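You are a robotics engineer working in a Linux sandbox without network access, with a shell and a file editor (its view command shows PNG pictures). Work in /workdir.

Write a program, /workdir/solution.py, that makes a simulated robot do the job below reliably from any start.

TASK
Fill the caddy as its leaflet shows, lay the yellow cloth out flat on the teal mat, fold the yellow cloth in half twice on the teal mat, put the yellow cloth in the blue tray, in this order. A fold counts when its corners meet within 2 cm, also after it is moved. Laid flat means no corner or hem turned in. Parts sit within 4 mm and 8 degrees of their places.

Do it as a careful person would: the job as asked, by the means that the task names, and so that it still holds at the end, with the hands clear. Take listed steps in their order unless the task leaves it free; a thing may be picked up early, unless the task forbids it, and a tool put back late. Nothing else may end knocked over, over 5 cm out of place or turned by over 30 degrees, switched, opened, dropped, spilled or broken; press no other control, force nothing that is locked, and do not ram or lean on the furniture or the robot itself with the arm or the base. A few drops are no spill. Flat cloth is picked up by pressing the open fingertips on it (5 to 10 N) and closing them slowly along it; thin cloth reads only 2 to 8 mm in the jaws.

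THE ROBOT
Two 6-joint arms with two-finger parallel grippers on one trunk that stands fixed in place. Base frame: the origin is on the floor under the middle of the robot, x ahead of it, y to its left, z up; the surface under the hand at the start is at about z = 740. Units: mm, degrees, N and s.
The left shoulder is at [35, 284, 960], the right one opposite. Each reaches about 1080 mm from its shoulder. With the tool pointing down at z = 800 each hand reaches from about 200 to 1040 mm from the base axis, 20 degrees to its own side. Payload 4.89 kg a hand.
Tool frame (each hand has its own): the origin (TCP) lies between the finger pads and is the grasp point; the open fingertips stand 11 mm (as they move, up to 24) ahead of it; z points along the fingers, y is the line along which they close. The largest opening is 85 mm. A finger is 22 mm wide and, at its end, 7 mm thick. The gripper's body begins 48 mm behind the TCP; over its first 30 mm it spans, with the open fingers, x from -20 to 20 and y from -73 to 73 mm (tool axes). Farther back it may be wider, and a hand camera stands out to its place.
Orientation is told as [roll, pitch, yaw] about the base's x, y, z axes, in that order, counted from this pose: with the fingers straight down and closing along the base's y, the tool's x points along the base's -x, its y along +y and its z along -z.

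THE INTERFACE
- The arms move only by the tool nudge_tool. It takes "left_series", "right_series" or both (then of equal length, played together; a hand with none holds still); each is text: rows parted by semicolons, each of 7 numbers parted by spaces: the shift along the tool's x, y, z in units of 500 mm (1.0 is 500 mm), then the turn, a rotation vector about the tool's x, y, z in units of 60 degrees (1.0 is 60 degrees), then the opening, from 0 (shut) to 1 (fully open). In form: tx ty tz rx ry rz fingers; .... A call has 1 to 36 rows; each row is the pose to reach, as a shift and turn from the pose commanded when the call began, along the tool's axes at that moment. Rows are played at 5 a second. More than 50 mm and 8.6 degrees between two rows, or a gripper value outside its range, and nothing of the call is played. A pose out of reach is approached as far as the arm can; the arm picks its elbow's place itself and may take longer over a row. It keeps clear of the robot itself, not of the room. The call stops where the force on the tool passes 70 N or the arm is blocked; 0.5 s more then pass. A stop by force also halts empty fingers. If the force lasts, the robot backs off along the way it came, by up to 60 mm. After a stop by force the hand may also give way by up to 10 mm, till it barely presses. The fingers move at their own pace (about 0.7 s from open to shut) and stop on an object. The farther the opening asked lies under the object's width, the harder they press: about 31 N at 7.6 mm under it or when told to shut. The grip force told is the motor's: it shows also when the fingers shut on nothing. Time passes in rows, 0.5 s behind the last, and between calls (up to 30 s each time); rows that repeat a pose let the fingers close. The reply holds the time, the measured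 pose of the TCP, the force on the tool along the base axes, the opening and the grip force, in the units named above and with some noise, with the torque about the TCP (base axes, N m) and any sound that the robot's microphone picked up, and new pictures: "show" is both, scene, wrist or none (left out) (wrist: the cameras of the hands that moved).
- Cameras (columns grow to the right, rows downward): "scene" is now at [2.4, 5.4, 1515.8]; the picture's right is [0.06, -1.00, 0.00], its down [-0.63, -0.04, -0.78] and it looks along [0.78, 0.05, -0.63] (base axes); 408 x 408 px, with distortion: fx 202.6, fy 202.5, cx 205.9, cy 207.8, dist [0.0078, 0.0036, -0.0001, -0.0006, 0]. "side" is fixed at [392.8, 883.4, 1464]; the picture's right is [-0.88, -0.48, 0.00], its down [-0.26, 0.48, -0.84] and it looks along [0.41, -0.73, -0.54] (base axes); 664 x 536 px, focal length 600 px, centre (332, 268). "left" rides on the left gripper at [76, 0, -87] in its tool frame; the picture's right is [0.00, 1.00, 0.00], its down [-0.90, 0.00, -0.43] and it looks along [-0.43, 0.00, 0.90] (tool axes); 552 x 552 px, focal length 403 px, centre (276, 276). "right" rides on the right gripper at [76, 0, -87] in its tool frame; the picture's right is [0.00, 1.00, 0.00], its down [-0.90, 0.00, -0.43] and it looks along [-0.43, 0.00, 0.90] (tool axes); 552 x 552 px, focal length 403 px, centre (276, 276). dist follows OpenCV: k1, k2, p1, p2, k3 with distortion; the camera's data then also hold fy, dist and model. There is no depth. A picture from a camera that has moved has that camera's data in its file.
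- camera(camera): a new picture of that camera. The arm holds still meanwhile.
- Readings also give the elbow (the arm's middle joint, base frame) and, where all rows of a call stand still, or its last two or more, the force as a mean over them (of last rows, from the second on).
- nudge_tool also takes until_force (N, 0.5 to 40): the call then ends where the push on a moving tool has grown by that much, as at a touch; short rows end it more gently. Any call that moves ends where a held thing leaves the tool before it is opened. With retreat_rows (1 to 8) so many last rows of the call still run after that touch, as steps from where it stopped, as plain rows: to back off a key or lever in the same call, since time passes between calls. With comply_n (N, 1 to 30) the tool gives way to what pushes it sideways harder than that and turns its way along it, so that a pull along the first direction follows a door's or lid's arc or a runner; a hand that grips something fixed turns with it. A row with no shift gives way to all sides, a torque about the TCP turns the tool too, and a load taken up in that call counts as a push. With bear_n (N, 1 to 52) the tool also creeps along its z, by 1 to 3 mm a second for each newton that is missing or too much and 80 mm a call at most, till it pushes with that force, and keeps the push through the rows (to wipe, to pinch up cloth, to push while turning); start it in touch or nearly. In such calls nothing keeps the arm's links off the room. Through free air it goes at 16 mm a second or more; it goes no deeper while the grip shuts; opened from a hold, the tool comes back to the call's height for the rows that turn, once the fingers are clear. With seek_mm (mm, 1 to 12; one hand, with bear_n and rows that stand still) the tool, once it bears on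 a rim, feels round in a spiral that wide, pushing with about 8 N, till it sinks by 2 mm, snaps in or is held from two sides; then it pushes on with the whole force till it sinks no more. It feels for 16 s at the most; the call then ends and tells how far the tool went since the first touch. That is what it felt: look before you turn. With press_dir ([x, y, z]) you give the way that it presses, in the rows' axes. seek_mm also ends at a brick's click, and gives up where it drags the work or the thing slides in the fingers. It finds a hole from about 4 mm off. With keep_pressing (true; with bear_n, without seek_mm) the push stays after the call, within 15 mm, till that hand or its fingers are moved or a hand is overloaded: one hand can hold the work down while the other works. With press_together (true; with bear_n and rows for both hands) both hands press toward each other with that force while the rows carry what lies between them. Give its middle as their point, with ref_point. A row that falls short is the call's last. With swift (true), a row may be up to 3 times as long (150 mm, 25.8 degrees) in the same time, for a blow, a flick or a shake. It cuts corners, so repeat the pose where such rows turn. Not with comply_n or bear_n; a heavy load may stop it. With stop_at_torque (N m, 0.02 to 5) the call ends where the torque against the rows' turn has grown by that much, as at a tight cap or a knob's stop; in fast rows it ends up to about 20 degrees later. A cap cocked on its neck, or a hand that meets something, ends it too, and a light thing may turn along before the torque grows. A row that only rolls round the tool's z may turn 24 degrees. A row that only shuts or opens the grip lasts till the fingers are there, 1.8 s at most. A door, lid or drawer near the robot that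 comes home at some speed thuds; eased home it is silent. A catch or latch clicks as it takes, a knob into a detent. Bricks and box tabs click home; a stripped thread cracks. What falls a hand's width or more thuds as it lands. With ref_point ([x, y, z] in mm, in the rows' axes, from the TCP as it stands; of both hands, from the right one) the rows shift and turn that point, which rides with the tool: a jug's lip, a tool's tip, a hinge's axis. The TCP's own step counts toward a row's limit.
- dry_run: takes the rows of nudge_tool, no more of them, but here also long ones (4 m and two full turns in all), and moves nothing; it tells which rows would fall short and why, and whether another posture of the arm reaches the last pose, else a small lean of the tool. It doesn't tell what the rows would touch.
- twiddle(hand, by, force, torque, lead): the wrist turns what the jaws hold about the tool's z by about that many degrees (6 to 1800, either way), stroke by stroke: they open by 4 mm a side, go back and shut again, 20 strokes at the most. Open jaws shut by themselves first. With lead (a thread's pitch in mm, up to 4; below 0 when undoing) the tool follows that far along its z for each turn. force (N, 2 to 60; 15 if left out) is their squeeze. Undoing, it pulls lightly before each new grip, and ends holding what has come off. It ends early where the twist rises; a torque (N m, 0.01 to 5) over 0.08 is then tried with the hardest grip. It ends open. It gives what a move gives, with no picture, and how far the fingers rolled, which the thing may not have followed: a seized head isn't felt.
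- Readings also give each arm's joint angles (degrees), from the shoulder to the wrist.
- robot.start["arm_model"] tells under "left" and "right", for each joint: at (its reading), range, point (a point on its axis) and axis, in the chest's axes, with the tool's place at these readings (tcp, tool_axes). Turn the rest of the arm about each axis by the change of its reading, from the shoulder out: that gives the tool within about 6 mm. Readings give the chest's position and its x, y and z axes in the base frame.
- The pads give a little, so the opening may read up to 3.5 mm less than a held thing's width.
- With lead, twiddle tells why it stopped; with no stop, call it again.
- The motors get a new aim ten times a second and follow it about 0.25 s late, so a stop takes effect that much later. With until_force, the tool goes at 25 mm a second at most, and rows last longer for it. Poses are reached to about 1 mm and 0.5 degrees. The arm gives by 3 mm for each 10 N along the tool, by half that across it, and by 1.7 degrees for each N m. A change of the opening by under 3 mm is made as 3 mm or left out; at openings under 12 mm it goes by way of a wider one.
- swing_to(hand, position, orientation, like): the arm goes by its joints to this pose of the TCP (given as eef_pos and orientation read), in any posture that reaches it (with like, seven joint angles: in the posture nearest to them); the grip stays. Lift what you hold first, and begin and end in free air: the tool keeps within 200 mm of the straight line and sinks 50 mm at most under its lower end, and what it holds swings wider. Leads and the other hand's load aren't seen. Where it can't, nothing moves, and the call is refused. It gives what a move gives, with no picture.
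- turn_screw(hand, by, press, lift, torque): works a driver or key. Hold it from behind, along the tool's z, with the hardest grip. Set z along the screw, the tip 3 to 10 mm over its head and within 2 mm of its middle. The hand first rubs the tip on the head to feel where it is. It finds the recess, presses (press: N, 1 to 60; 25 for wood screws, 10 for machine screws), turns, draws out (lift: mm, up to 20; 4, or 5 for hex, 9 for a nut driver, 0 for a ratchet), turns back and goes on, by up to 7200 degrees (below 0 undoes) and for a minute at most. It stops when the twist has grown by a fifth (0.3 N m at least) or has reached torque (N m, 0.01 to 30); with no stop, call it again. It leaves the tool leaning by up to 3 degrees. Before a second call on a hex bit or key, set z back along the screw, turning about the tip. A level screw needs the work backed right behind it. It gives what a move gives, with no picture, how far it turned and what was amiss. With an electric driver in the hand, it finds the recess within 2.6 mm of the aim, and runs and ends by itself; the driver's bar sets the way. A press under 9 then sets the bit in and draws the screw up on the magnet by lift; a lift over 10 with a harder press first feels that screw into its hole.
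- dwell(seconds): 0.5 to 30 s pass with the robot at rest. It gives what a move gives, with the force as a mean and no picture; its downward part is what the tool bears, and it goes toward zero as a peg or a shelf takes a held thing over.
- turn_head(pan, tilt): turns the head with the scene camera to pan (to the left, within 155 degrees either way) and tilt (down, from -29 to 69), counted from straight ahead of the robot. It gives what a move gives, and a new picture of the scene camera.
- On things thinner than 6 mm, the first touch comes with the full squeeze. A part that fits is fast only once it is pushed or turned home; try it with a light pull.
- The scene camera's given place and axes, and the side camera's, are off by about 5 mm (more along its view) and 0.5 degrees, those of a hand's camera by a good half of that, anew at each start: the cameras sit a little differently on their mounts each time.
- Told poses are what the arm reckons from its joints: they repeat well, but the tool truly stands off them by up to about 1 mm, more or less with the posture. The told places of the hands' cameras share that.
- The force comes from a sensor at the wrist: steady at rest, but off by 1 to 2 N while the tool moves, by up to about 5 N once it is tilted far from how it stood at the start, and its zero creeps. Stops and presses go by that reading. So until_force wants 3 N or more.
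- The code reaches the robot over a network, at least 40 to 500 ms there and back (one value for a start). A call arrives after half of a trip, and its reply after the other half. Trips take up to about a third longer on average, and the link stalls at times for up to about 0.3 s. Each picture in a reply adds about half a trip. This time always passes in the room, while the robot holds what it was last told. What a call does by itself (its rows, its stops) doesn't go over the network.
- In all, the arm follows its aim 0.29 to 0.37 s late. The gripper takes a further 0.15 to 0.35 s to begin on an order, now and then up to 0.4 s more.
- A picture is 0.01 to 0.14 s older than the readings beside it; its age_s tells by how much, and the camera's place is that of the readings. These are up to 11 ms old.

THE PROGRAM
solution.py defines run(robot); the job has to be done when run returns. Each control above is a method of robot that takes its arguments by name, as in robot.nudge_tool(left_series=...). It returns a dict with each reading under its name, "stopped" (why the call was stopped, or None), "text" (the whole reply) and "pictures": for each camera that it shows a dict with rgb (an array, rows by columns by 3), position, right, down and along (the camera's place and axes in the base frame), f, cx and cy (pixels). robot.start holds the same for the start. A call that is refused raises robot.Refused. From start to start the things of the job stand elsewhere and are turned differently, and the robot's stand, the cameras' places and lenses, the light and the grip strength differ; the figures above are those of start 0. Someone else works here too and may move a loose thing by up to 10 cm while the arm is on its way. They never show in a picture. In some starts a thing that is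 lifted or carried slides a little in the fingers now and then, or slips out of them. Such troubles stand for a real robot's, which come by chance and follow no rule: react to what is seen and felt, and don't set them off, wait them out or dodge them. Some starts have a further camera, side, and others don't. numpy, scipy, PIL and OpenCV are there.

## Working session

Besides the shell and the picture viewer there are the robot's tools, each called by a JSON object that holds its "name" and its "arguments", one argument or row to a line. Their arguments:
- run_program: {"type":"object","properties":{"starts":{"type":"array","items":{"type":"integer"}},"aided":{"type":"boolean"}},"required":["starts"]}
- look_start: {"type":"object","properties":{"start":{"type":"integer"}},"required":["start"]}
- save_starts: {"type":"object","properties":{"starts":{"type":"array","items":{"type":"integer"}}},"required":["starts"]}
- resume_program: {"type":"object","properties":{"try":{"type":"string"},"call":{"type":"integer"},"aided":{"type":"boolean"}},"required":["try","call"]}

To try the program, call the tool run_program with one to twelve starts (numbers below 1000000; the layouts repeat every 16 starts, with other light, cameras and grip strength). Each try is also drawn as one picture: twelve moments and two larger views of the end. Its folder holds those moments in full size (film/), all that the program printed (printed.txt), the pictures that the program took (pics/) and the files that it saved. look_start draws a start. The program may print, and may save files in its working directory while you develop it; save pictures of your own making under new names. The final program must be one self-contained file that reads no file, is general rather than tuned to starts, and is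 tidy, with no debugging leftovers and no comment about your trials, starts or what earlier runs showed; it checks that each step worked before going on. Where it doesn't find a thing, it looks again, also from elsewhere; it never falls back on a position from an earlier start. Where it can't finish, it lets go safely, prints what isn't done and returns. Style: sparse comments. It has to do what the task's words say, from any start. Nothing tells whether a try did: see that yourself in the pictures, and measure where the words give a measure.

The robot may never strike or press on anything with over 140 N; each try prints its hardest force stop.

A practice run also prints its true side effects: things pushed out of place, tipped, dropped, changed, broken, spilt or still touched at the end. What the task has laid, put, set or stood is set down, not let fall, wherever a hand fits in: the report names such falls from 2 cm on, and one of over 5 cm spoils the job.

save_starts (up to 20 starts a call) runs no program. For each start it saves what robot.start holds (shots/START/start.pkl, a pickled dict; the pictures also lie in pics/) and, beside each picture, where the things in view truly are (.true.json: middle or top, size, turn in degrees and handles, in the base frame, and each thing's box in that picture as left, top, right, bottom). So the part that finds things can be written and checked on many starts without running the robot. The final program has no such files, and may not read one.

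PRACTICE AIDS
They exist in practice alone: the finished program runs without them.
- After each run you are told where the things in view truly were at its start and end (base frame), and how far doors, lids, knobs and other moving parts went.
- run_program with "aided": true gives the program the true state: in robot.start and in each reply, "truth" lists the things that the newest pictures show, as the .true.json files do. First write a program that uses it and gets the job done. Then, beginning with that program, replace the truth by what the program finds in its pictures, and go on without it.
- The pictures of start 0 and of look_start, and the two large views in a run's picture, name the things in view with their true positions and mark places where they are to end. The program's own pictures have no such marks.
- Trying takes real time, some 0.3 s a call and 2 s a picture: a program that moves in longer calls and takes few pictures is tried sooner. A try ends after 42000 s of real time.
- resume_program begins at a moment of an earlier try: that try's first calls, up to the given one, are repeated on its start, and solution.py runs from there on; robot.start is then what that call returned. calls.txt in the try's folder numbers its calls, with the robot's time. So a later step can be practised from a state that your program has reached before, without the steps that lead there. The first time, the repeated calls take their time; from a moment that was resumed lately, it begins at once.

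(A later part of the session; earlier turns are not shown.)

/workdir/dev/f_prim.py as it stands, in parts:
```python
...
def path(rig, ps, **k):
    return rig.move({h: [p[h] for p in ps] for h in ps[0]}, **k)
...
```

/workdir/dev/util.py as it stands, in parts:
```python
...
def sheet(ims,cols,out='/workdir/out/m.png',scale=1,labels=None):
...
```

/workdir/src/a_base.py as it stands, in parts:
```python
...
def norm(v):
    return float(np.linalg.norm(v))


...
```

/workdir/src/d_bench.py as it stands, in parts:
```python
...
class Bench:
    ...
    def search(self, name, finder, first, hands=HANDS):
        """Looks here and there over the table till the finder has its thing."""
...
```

```bash
cd /workdir && for s in 15 6; do echo == $s; sed -n '/@FOLD1/,/@FOLD2/p' runs/041_start$s/log.txt | grep -v "pressed\|under\|scooped" | sed -E 's/ [0-9]+s [0-9]+r\]/]/; s/@//g' | cut -c1-220; done; echo == 1;  sed -n '/@FOLD2/,$p' runs/041_start1/log.txt | grep -v "pressed\|under\|scooped" | sed -E 's/ [0-9]+s [0-9]+r\]/]/; s/@//g' | cut -c1-220
```

```text
== 15
[371] FOLD1 | T -175,-178,3 -169,-170,3 -181,117,5 -183,115,4 o=0.51 d=10,287,3,293,295,285
[377] slid [-3.5 -10.9] -91.67 None [([-212.6, -30 , -3.8], [0.2, -1.3, 6.4]), ([-0.8, -30 , -3.2], [-0.3, 1.3, 4.1])] | T -267,42,-3 -261,34,-6 29,45,3 27,48,3 o=0.5 d=10,290,4,294,296,288
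[382] hem [29 23] [[-270, 45], [-262, -103]] | T -267,42,-4 -260,34,-7 29,45,3 27,48,3 o=0.5 d=11,289,4,294,296,287
[393] clamped [2.0, 2.0] | T -264,40,12 -258,34,8 28,44,3 25,46,3 o=0.51 d=9,286,4,289,292,283
[396] swept (-8, 45, 55) [(2.0, [-236, 26, 49]), (2.0, [-235, -84, 49])] | 
[397] swept (123.5, 311.0, 8) [(2.0, [-291, 25, 320]), (2.0, [-291, -85, 320])] | T -292,39,334 -292,32,328 -295,33,35 -295,32,41 o=0.05 d=9,293,6,293,299,287
[399] swept (-113.5, 134.5, -8) [(2.0, [-53, 25, 144]), (2.0, [-54, -83, 143])] | T -51,39,158 -52,32,152 -182,32,3 -163,37,7 o=0.27 d=9,198,20,188,203,183
[401] lower left ([-3.3, -13.4], [-179.3, 30.9], (0.56)) | T -51,39,158 -52,32,152 -182,32,3 -163,37,7 o=0.27 d=9,198,20,188,203,183
[402] lower right ([3.2, -6 ], [-172.8, -110.1], (0.94)) | T -51,39,158 -52,32,152 -182,32,3 -163,37,7 o=0.27 d=9,198,20,188,203,183
[403] swept (-30, 48, 42) [(2.0, [-140, 17, 56]), (2.0, [-135, -92, 56])] | T -150,31,67 -145,25,62 -180,32,3 -163,37,9 o=0.27 d=9,69,19,60,71,57
[405] swept (0, 12.0, 50) [(2.0, [-169, 15, 20]), (2.0, [-164, -94, 20])] | T -180,29,29 -175,22,25 -181,31,3 -164,37,7 o=0.26 d=9,25,18,28,26,26
[406] placed | T -180,29,29 -175,22,25 -181,31,3 -164,37,7 o=0.26 d=9,25,18,28,26,26
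[413] see 0.25 True [153.3 148.5] [144 141 151 149] [(91, 3, (1.0)), (78, 4, (0.9)), (99, 3, (0.8)), (97, 2, (1.0))] | T -185,26,5 -183,22,3 -181,31,3 -164,37,7 o=0.27 d=5,9,18,24,7,25
[413] FOLD2 | T -185,26,5 -183,22,3 -181,31,3 -164,37,7 o=0.27 d=5,9,18,24,7,25
== 6
[391] FOLD1 | T -176,-183,3 -183,-182,3 -192,110,7 -187,109,3 o=0.51 d=7,292,6,292,293,291
[396] slid [2.9 -4 ] -92.20 None [([-212.5, -29.6, -3.8], [0.7, -1.5, 6.2]), ([-1.3, -28.5, -3.4], [-0.1, 1.3, 4.9])] | T -264,37,-5 -263,45,-1 32,46,8 31,42,3 o=0.49 d=9,295,6,295,296,294
[401] hem [24.8 24.6] [[-266, 50], [-264, -100]] | T -262,37,-9 -262,45,-5 32,46,7 32,41,3 o=0.49 d=9,294,6,294,295,294
[412] clamped [2.1, 2.1] | T -262,36,9 -261,43,9 32,45,8 31,41,3 o=0.49 d=7,293,6,293,294,292
[415] swept (-8, 45, 55) [(2.1, [-236, 30, 49]), (2.1, [-236, -81, 50])] | 
[416] swept (123.5, 311.0, 8) [(2.1, [-289, 25, 321]), (2.1, [-290, -84, 320])] | T -292,32,333 -291,39,331 -286,36,33 -292,36,36 o=0.05 d=7,298,7,297,300,295
[418] swept (-113.5, 134.5, -8) [(2.1, [-54, 26, 144]), (2.1, [-54, -84, 144])] | T -53,32,156 -53,39,153 -169,32,3 -170,31,4 o=0.27 d=8,190,2,192,192,190
[420] lower left ([3.9, -10.2], [-172.1, 34.5], (0.91)) | T -53,32,156 -53,39,153 -169,32,3 -170,31,4 o=0.27 d=8,190,2,192,192,190
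[421] lower right ([10.9, -11 ], [-165.1, -115.8], (1.0)) | T -53,32,156 -53,39,153 -169,32,3 -170,31,4 o=0.27 d=8,190,2,192,192,190
[422] swept (-30, 48, 42) [(2.1, [-133, 16, 56]), (2.1, [-127, -94, 56])] | T -141,22,64 -140,29,64 -169,32,3 -170,32,4 o=0.27 d=7,68,1,67,68,67
[424] swept (0, 12.0, 50) [(2.1, [-162, 15, 20]), (2.1, [-157, -96, 20])] | T -172,21,28 -171,28,27 -169,32,3 -171,32,3 o=0.26 d=7,24,2,27,27,24
[425] placed | T -172,21,28 -171,28,27 -169,32,3 -171,32,3 o=0.26 d=7,24,2,27,27,24
[432] see 0.25 True [153.9 151.7] [139 145 156 152] [(91, 3, (1.0)), (80, 5, (0.8)), (96, 5, (0.2)), (97, 2, (1.0))] | T -183,20,5 -177,25,6 -169,33,3 -170,32,3 o=0.27 d=8,12,1,18,19,10
[432] FOLD2 | T -183,20,5 -177,25,6 -169,33,3 -170,32,3 o=0.27 d=8,12,1,18,19,10
== 1
[736] FOLD2 | T -161,54,4 -156,53,5 -161,56,3 -162,52,3 o=0.27 d=5,6,4,2,2,6
[743] slid [0 0] 180 None [([-84.5, -13.1, -6.6], [-0.9, -1 , 4.9])] | T -10,-81,4 -15,-80,5 -10,-83,3 -9,-79,3 o=0.26 d=5,6,4,2,2,6
[747] hem [-84.4] [[-157, 63], [-149, -84]] | T -10,-81,4 -15,-80,5 -10,-83,3 -9,-79,3 o=0.26 d=5,6,4,2,2,6
[751] slid [-110.1 -2.2] -3.04 None [([-221.9, -11.1, -8.4], [1.2, -0.5, 2.9])] | T -108,-77,4 -129,-85,3 -103,-77,3 -105,-74,4 o=0.26 d=22,27,4,4,5,26
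[755] hem [19.3] [[-269, 51], [-254, -89]] | T -108,-77,4 -129,-85,3 -103,-77,3 -105,-74,4 o=0.26 d=22,27,4,4,5,26
[761] clamped [2.9] | T -111,-78,4 -137,-88,3 -107,-78,3 -108,-75,4 o=0.26 d=28,32,3,4,4,32
[763] swept (-8, 45, 55) [(2.9, [-235, -15, 45])] | 
[764] swept (-90, 198.5, 10) [(2.3, [-153, -16, 200])] | 
[765] swept (-150, 208.5, 10) [(2.3, [2, -335, 212])] | T 3,-381,62 0,-407,98 -9,-392,65 3,-379,58 o=0.08 d=45,37,19,4,17,49
[767] tray [0.3 -0.1 0 -0.1 0 0 ] (1.0, 0.37) | T 4,-380,62 2,-407,98 -8,-391,65 4,-379,58 o=0.08 d=45,38,18,4,17,49
[768] swept (-215, 130.5, 10) [(2.3, [66, -335, 135])] | T 72,-386,3 79,-408,22 55,-396,1 76,-382,1 o=0.08 d=30,34,25,6,20,34
[770] swept (0, 12, 40) [(2.9, [-149, -336, 16])] | T -6,-392,6 -39,-413,5 -13,-401,5 -3,-388,5 o=0.27 d=39,29,16,5,11,44
[777] find 2 0.25 | T -5,-392,6 -38,-413,5 -13,-401,5 -2,-388,5 o=0.28 d=39,28,17,5,12,44
[777] TRAY [155.2 158.3] | T -5,-392,6 -38,-413,5 -13,-401,5 -2,-388,5 o=0.28 d=39,28,17,5,12,44
[778] DONE | 
```

```bash
cd /workdir && ls runs/041_start15/*.jpg | sed 's/.*\///' | tail -32 | tr '\n' ' '; python3 - <<'E'
import sys; sys.path.insert(0,'/workdir/dev')
from util import *
d='/workdir/runs/041_start15/'
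sheet([d+'o_0331.jpg',d+'o_0371.jpg',d+'o_0401.jpg',d+'o_0413.jpg',d+'o_0454.jpg','/workdir/runs/041_start6/o_0432.jpg'],3,scale=1)
E
```

```text
p_0342_right.jpg p_0345_left.jpg p_0345_right.jpg p_0351_left.jpg p_0351_right.jpg p_0355_side.jpg p_0357_side.jpg p_0361_side.jpg p_0363_side.jpg p_0364_left.jpg p_0364_right.jpg p_0377_side.jpg p_0384_left.jpg p_0384_right.jpg p_0387_left.jpg p_0387_right.jpg p_0393_left.jpg p_0393_right.jpg p_0397_side.jpg p_0399_side.jpg p_0403_side.jpg p_0405_side.jpg p_0406_left.jpg p_0406_right.jpg p_0420_side.jpg p_0428_side.jpg p_0434_right.jpg p_0436_right.jpg p_0438_right.jpg p_0442_side.jpg p_0445_side.jpg p_0447_side.jpg 
```

View /workdir/out/m.png

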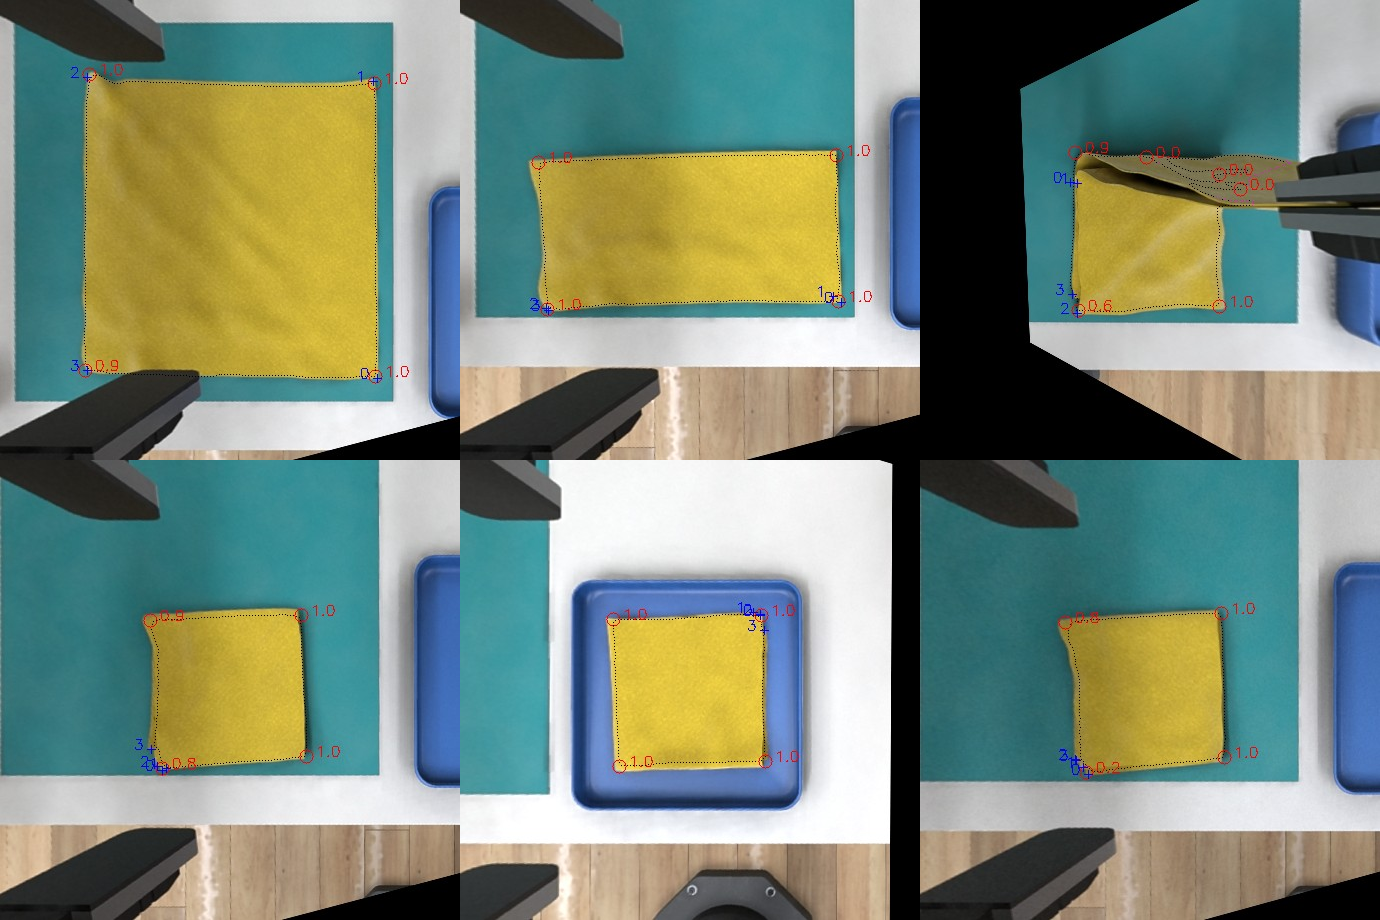

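```bash
cd /workdir && cat > dev/fstat.py <<'E'
import sys,re,glob,numpy as np
def T(l): 
    m=re.search(r'\| T (\S+) (\S+) (\S+) (\S+) o=',l); return np.array([[int(v) for v in g.split(',')] for g in m.groups()])
f=lambda v:' '.join(f'{int(a):3d},{int(b):3d}' for a,b in v)
for run in sys.argv[1].split(','):
  for d in sorted(glob.glob(f'/workdir/runs/{run}_start*'),key=lambda d:int(d.split('start')[1])):
    L=open(d+'/log.txt').read().split('\n')
    for i,l in enumerate(L):
        if '@lower left' not in l: continue
        t=T(l); up=np.argsort(-t[:,2])[:2]; lo=np.argsort(-t[:,2])[2:]; up=up[np.argsort(-t[up,1])]; lo=lo[np.argsort(-t[lo,1])]
        two=abs(t[up[0],1]-t[up[1],1])<100
        try:
            p=T(next(x for x in L[i:] if '@placed' in x)); e=T(next(x for x in L[i:] if '@see' in x))
            hem=next(x for x in L[i::-1] if '@hem' in x); h=T(hem); hang=T(next(x for x in L[i::-1] if ', 311.0, 8)' in x))
        except StopIteration: continue
        over=re.search(r'@hem \[(.*?)\]',hem)[1]
        print(d[-11:].replace('_start',':').strip('s/'),'F2' if two else 'F1','over',over.ljust(10),'hemx',h[up,0],'hangz',hang[up,2],'| lowmove',f((e-t)[lo,:2]),'| placed',f(p[up,:2]-p[lo,:2]),'| end',f(e[up,:2]-e[lo,:2]),'| lo-lo' if two else '',f([(hang[lo[0]]-hang[lo[1]])[[2,1]],(t[lo[0]]-t[lo[1]])[:2]]) if two else '')
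E
python3 dev/fstat.py 039,040,041 | sort -k2,2 -s
```

```text
040:5 F1 over 24 23      hemx [-260 -258] hangz [326 324] | lowmove   2,  7  -7, -3 | placed  -4, -5   9, -5 | end  -7, -5   9, -7  
041:0 F1 over 24 22.7    hemx [-256 -259] hangz [329 328] | lowmove  -5,  3  -1,  0 | placed   5,  0   1, -1 | end   4,  1   0, -2  
041:1 F1 over 23 23.9    hemx [-259 -253] hangz [326 328] | lowmove   0,  0  -1,  0 | placed   2,  1   3,  1 | end   0,  4   1,  0  
041:3 F1 over 19.6 22    hemx [-257 -257] hangz [322 324] | lowmove   2,  0  -3, -1 | placed   4,  1   6, -3 | end   0,  2   4, -3  
041:4 F1 over 25 22      hemx [-260 -259] hangz [328 323] | lowmove  -4,  4   3, -1 | placed   3,  0   1, -3 | end   0,  1  -2, -4  
041:6 F1 over 25.2 26.6  hemx [-263 -264] hangz [326 331] | lowmove  -1,  0   0, -1 | placed  -3,  0  -4,  2 | end  -5,  1  -7,  1  
041:8 F1 over 22.3 25    hemx [-250 -264] hangz [326 328] | lowmove  -1,  1  -1,  0 | placed   3, -8   1, -1 | end  -1, -6  -2,  0  
041:9 F1 over 24.3 21.7  hemx [-258 -254] hangz [328 330] | lowmove  -3,  1  -6,  0 | placed   2,  0   3,  2 | end  -1,  1   2, -1  
041:10 F1 over 17.7 24    hemx [-251 -258] hangz [327 327] | lowmove   0,  1  -2, -2 | placed   3,  3   3,  0 | end  -1,  3   0,  0  
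041:12 F1 over 26 25      hemx [-264 -264] hangz [328 324] | lowmove   0,  0   0,  0 | placed   0, -2   2, -6 | end  -2, -1   2, -6  
041:14 F1 over 24 23      hemx [-261 -255] hangz [327 327] | lowmove  -2,  2  -2, -1 | placed   3,  2   3,  0 | end   1,  3   1,  0  
041:15 F1 over 25.6 25.4  hemx [-253 -263] hangz [327 329] | lowmove  -8,  4   1, -1 | placed  -1, -1  -3, -7 | end  -2, -2  -6, -8  
040:5 F2 over 26.6 23.1  hemx [-255 -263] hangz [323 331] | lowmove   1,  1   0,  2 | placed   6, -3   7,  1 | end  -7, -5   3,  1 | lo-lo   2, 10   9, 10
041:0 F2 over 24 24      hemx [-261 -261] hangz [332 332] | lowmove   0,  0   0,  0 | placed   1,  4   2,  2 | end  -6,  4  -6,  1 | lo-lo   1, -3   0,  0
041:1 F2 over 21 22.3    hemx [-257 -256] hangz [327 325] | lowmove   0,  0   0,  1 | placed   5, -3   7,  2 | end   0, -2   6,  1 | lo-lo  -1,  6   1,  5
041:3 F2 over 24.2 23.7  hemx [-262 -261] hangz [332 328] | lowmove   0,  0  -1,  0 | placed  -2, -5   7,  0 | end  -3, -3   3,  5 | lo-lo   4,  9   4,  6
041:4 F2 over 25 23.7    hemx [-263 -258] hangz [329 324] | lowmove   0,  0   0,  0 | placed   1, -1   8, -3 | end  -1, -3   2, -3 | lo-lo   3,  4   3,  2
041:6 F2 over 24.8 24.6  hemx [-262 -262] hangz [331 333] | lowmove   0,  1   0,  1 | placed  -2, -4  -1,-11 | end  -8, -8 -13,-12 | lo-lo  -3,  0   1,  1
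041:8 F2 over 25.6 22.4  hemx [-265 -262] hangz [333 333] | lowmove  -1,  0   0,  1 | placed  -7,  0   1, -1 | end  -9,  1  -4,  0 | lo-lo   7, -4   8,  2
041:9 F2 over 25.9 26.9  hemx [-258 -261] hangz [333 333] | lowmove   0,  0   0,  0 | placed  -4, -2  -3, -3 | end -12, -1  -9, -2 | lo-lo   4,  1   3,  1
041:10 F2 over 24.7 25    hemx [-259 -260] hangz [332 334] | lowmove   0,  0   0,  0 | placed   0, -2   1, -3 | end  -6, -1  -7, -1 | lo-lo   4,  2   3,  1
041:12 F2 over 25.7 23.5  hemx [-258 -266] hangz [329 334] | lowmove  -2,  0  -2,  0 | placed  -2, -5   2,  0 | end  -9, -5  -1, -1 | lo-lo   4,  5   8,  6
041:14 F2 over 25.7 24.8  hemx [-264 -263] hangz [333 333] | lowmove   0,  0   0,  0 | placed   0,  0   2,  0 | end  -6,  1  -2,  1 | lo-lo   3,  2   2,  2
041:15 F2 over 29 23      hemx [-267 -260] hangz [334 328] | lowmove  -1,  0   1, -1 | placed -16, -8   6, -9 | end -21,-11  -2, -9 | lo-lo   6, -1  19,  5
```

```bash
cd /workdir && python3 - <<'E'
import sys; sys.path.insert(0,'/workdir/dev')
from util import *
import os
def last(d,cam,k): return sorted(glob.glob(f'{d}/pics/*_{cam}.png'),key=lambda f:int(os.path.basename(f).split('_')[0]))[k]
d='/workdir/runs/041_start15'; e='/workdir/runs/041_start1'
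print(sorted(os.listdir(e+'/pics'))[-6:], len(os.listdir(e+'/pics')))
sheet([d+'/p_0406_left.jpg',e+'/o_0747.jpg',e+'/o_0755.jpg',e+'/p_0757_right.jpg',e+'/p_0761_right.jpg',e+'/o_0777.jpg'],3,scale=.85)
E
```

```text
['832_side.json', '832_side.png', '836_right.json', '836_right.png', '838_right.json', '838_right.png'] 516
```

View /workdir/out/m.png

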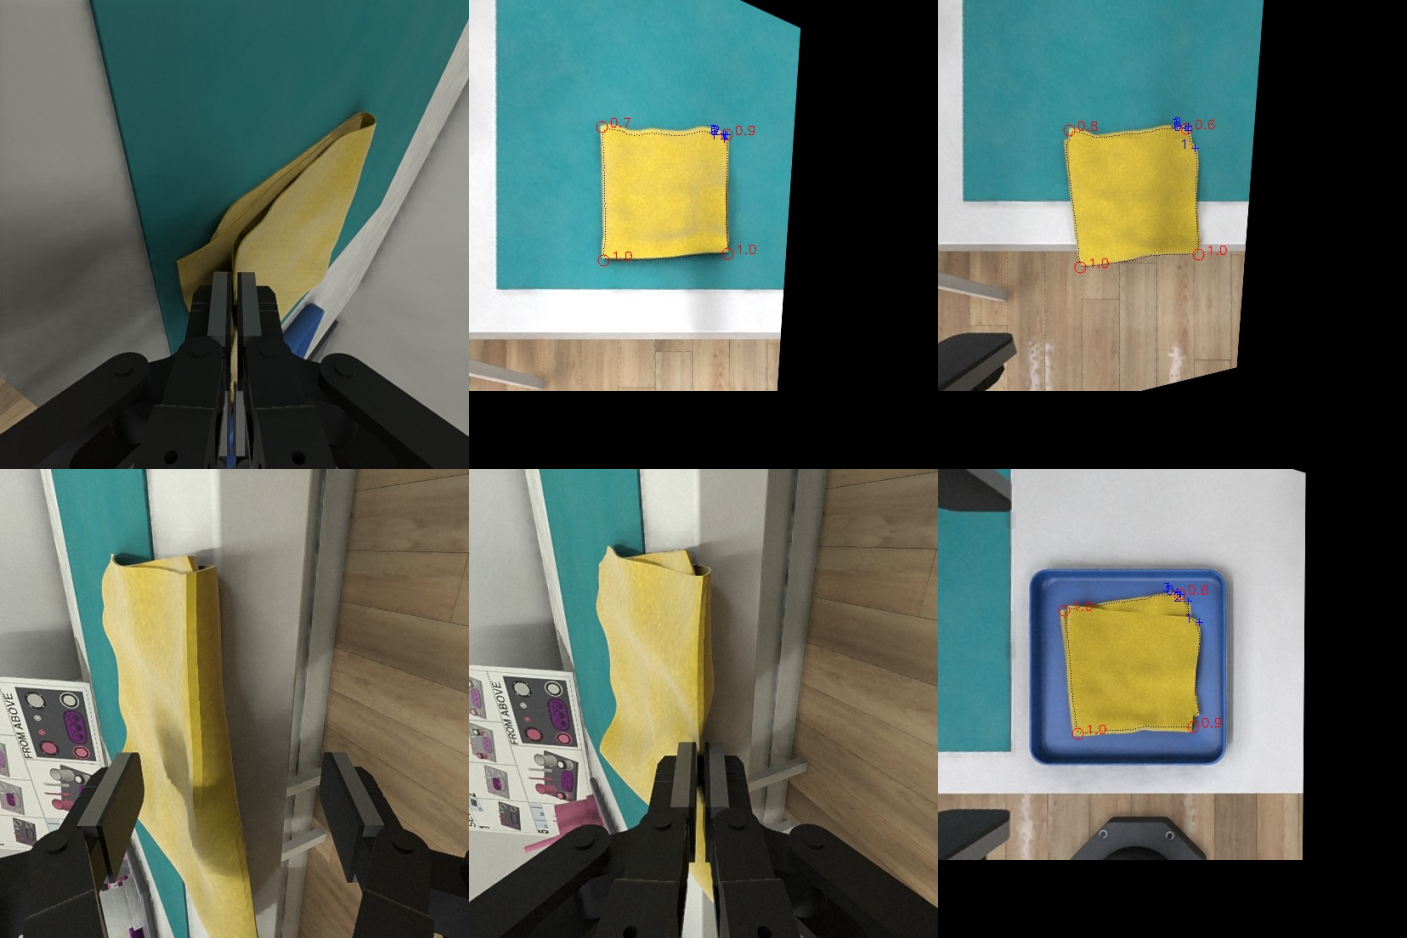

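```bash
cd /workdir && cat > dev/sstat.py <<'E'
import sys,re,glob,numpy as np
def T(l): 
    m=re.search(r'\| T (\S+) (\S+) (\S+) (\S+) o=',l); return np.array([[int(v) for v in g.split(',')] for g in m.groups()])
D=lambda t:int(np.linalg.norm(t[:,None]-t,axis=2).max())
for run in sys.argv[1].split(','):
  for d in sorted(glob.glob(f'/workdir/runs/{run}_start*'),key=lambda d:int(d.split('start')[1])):
    s=open(d+'/log.txt').read()
    if '@FOLD2' not in s: continue
    L=[l for l in s[s.rindex('@FOLD2'):].split('\n') if '| T' in l]; out=[]
    for a,b in zip(L,L[1:]):
        if '@slid' in b and ' 180 ' not in b:
            out.append('slide '+re.search(r'slid (\[.*?\] \S+)',b)[1]+' -> '+str((T(b)-T(a))[:,0])+' F'+re.search(r', (\[[^\]]*\])\)\] \|',b)[1])
    tags=[('f2',L[0])]+[(t,l) for l in L for t in('180','clamped','-150, 2','TRAY') if t in l.split('|')[0]]
    print(d[-11:].replace('_start',':').strip('s/'),' '.join(f'{D(T(l))}' for t,l in tags),*out)
E
python3 dev/sstat.py 039,040,041
```

```text
039:2 13 13 9 29 23 slide [-84.1 0.8] 1.08 -> [-81 -80 -81 -82] F[1.9, -0.6, 3.7]
039:5 21 22 22 34 22 slide [-81.3 2.3] 3.22 -> [-76 -76 -76 -77] F[1.1, -0.7, 3.1]
039:7 14 14 14 34 16 slide [-88.3 2.3] 3.19 -> [-84 -85 -84 -85] F[1.4, -0.2, 3.2]
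039:10 32 31 30 184 184 200 223 slide [-79.6 1 ] 1.44 -> [-81 -81 -82 -82] F[0.8, 0.1, 4 ] slide [-142.1 0 ] 0.0 -> [-118 -131 -124 -105] F[3.6, -0.5, 15.9]
039:11 10 10 9 19 21 slide [-82 1.4] 2.01 -> [-82 -83 -83 -83] F[1.4, -0.5, 2.8]
039:13 14 14 13 24 24 slide [-78.8 1 ] 1.37 -> [-76 -76 -76 -77] F[0.8, -0.2, 3.5]
040:5 13 14 13 54 12 slide [-93.2 0.6] 0.90 -> [-90 -92 -91 -91] F[1.2, -0.1, 2.8]
041:0 7 6 5 26 10 slide [-95.1 -0.2] -0.34 -> [-95 -95 -95 -95] F[1.1, -0.6, 2.3]
041:1 6 6 31 48 43 slide [-110.1 -2.2] -3.04 -> [ -98 -114  -93  -96] F[1.2, -0.5, 2.9]
041:3 7 7 7 40 7 slide [-90.6 4.6] 6.37 -> [-80 -76 -78 -78] F[0.8, -0.6, 2.3]
041:4 5 6 7 29 8 slide [-90.9 1.2] 1.67 -> [-86 -86 -85 -89] F[0.8, 0 , 2.2]
041:6 19 20 19 37 15 slide [-94.8 -1.5] -2.10 -> [-97 -97 -96 -96] F[0.8, -0.6, 2.5]
041:8 11 12 10 25 8 slide [-97.5 1 ] 1.35 -> [-95 -95 -94 -94] F[0.8, 0.1, 2.2]
041:9 12 12 5 35 15 slide [-86.4 0.3] 0.46 -> [-85 -84 -84 -85] F[1.8, 0.1, 3.1]
041:10 10 9 6 14 7 slide [-93 2.9] 4.06 -> [-88 -82 -82 -84] F[1 , 0.1, 3.2]
041:12 14 14 13 36 15 slide [-95 1.4] 1.93 -> [-91 -92 -91 -91] F[0.9, -0.3, 0.8]
041:14 6 6 11 40 11 slide [-93.5 2 ] 2.78 -> [-80 -89 -80 -80] F[0.3, 0.6, 1.3]
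041:15 24 23 24 25 21 slide [-82.8 0.1] 0.09 -> [-82 -81 -81 -81] F[1 , -0.2, 2.8]
```

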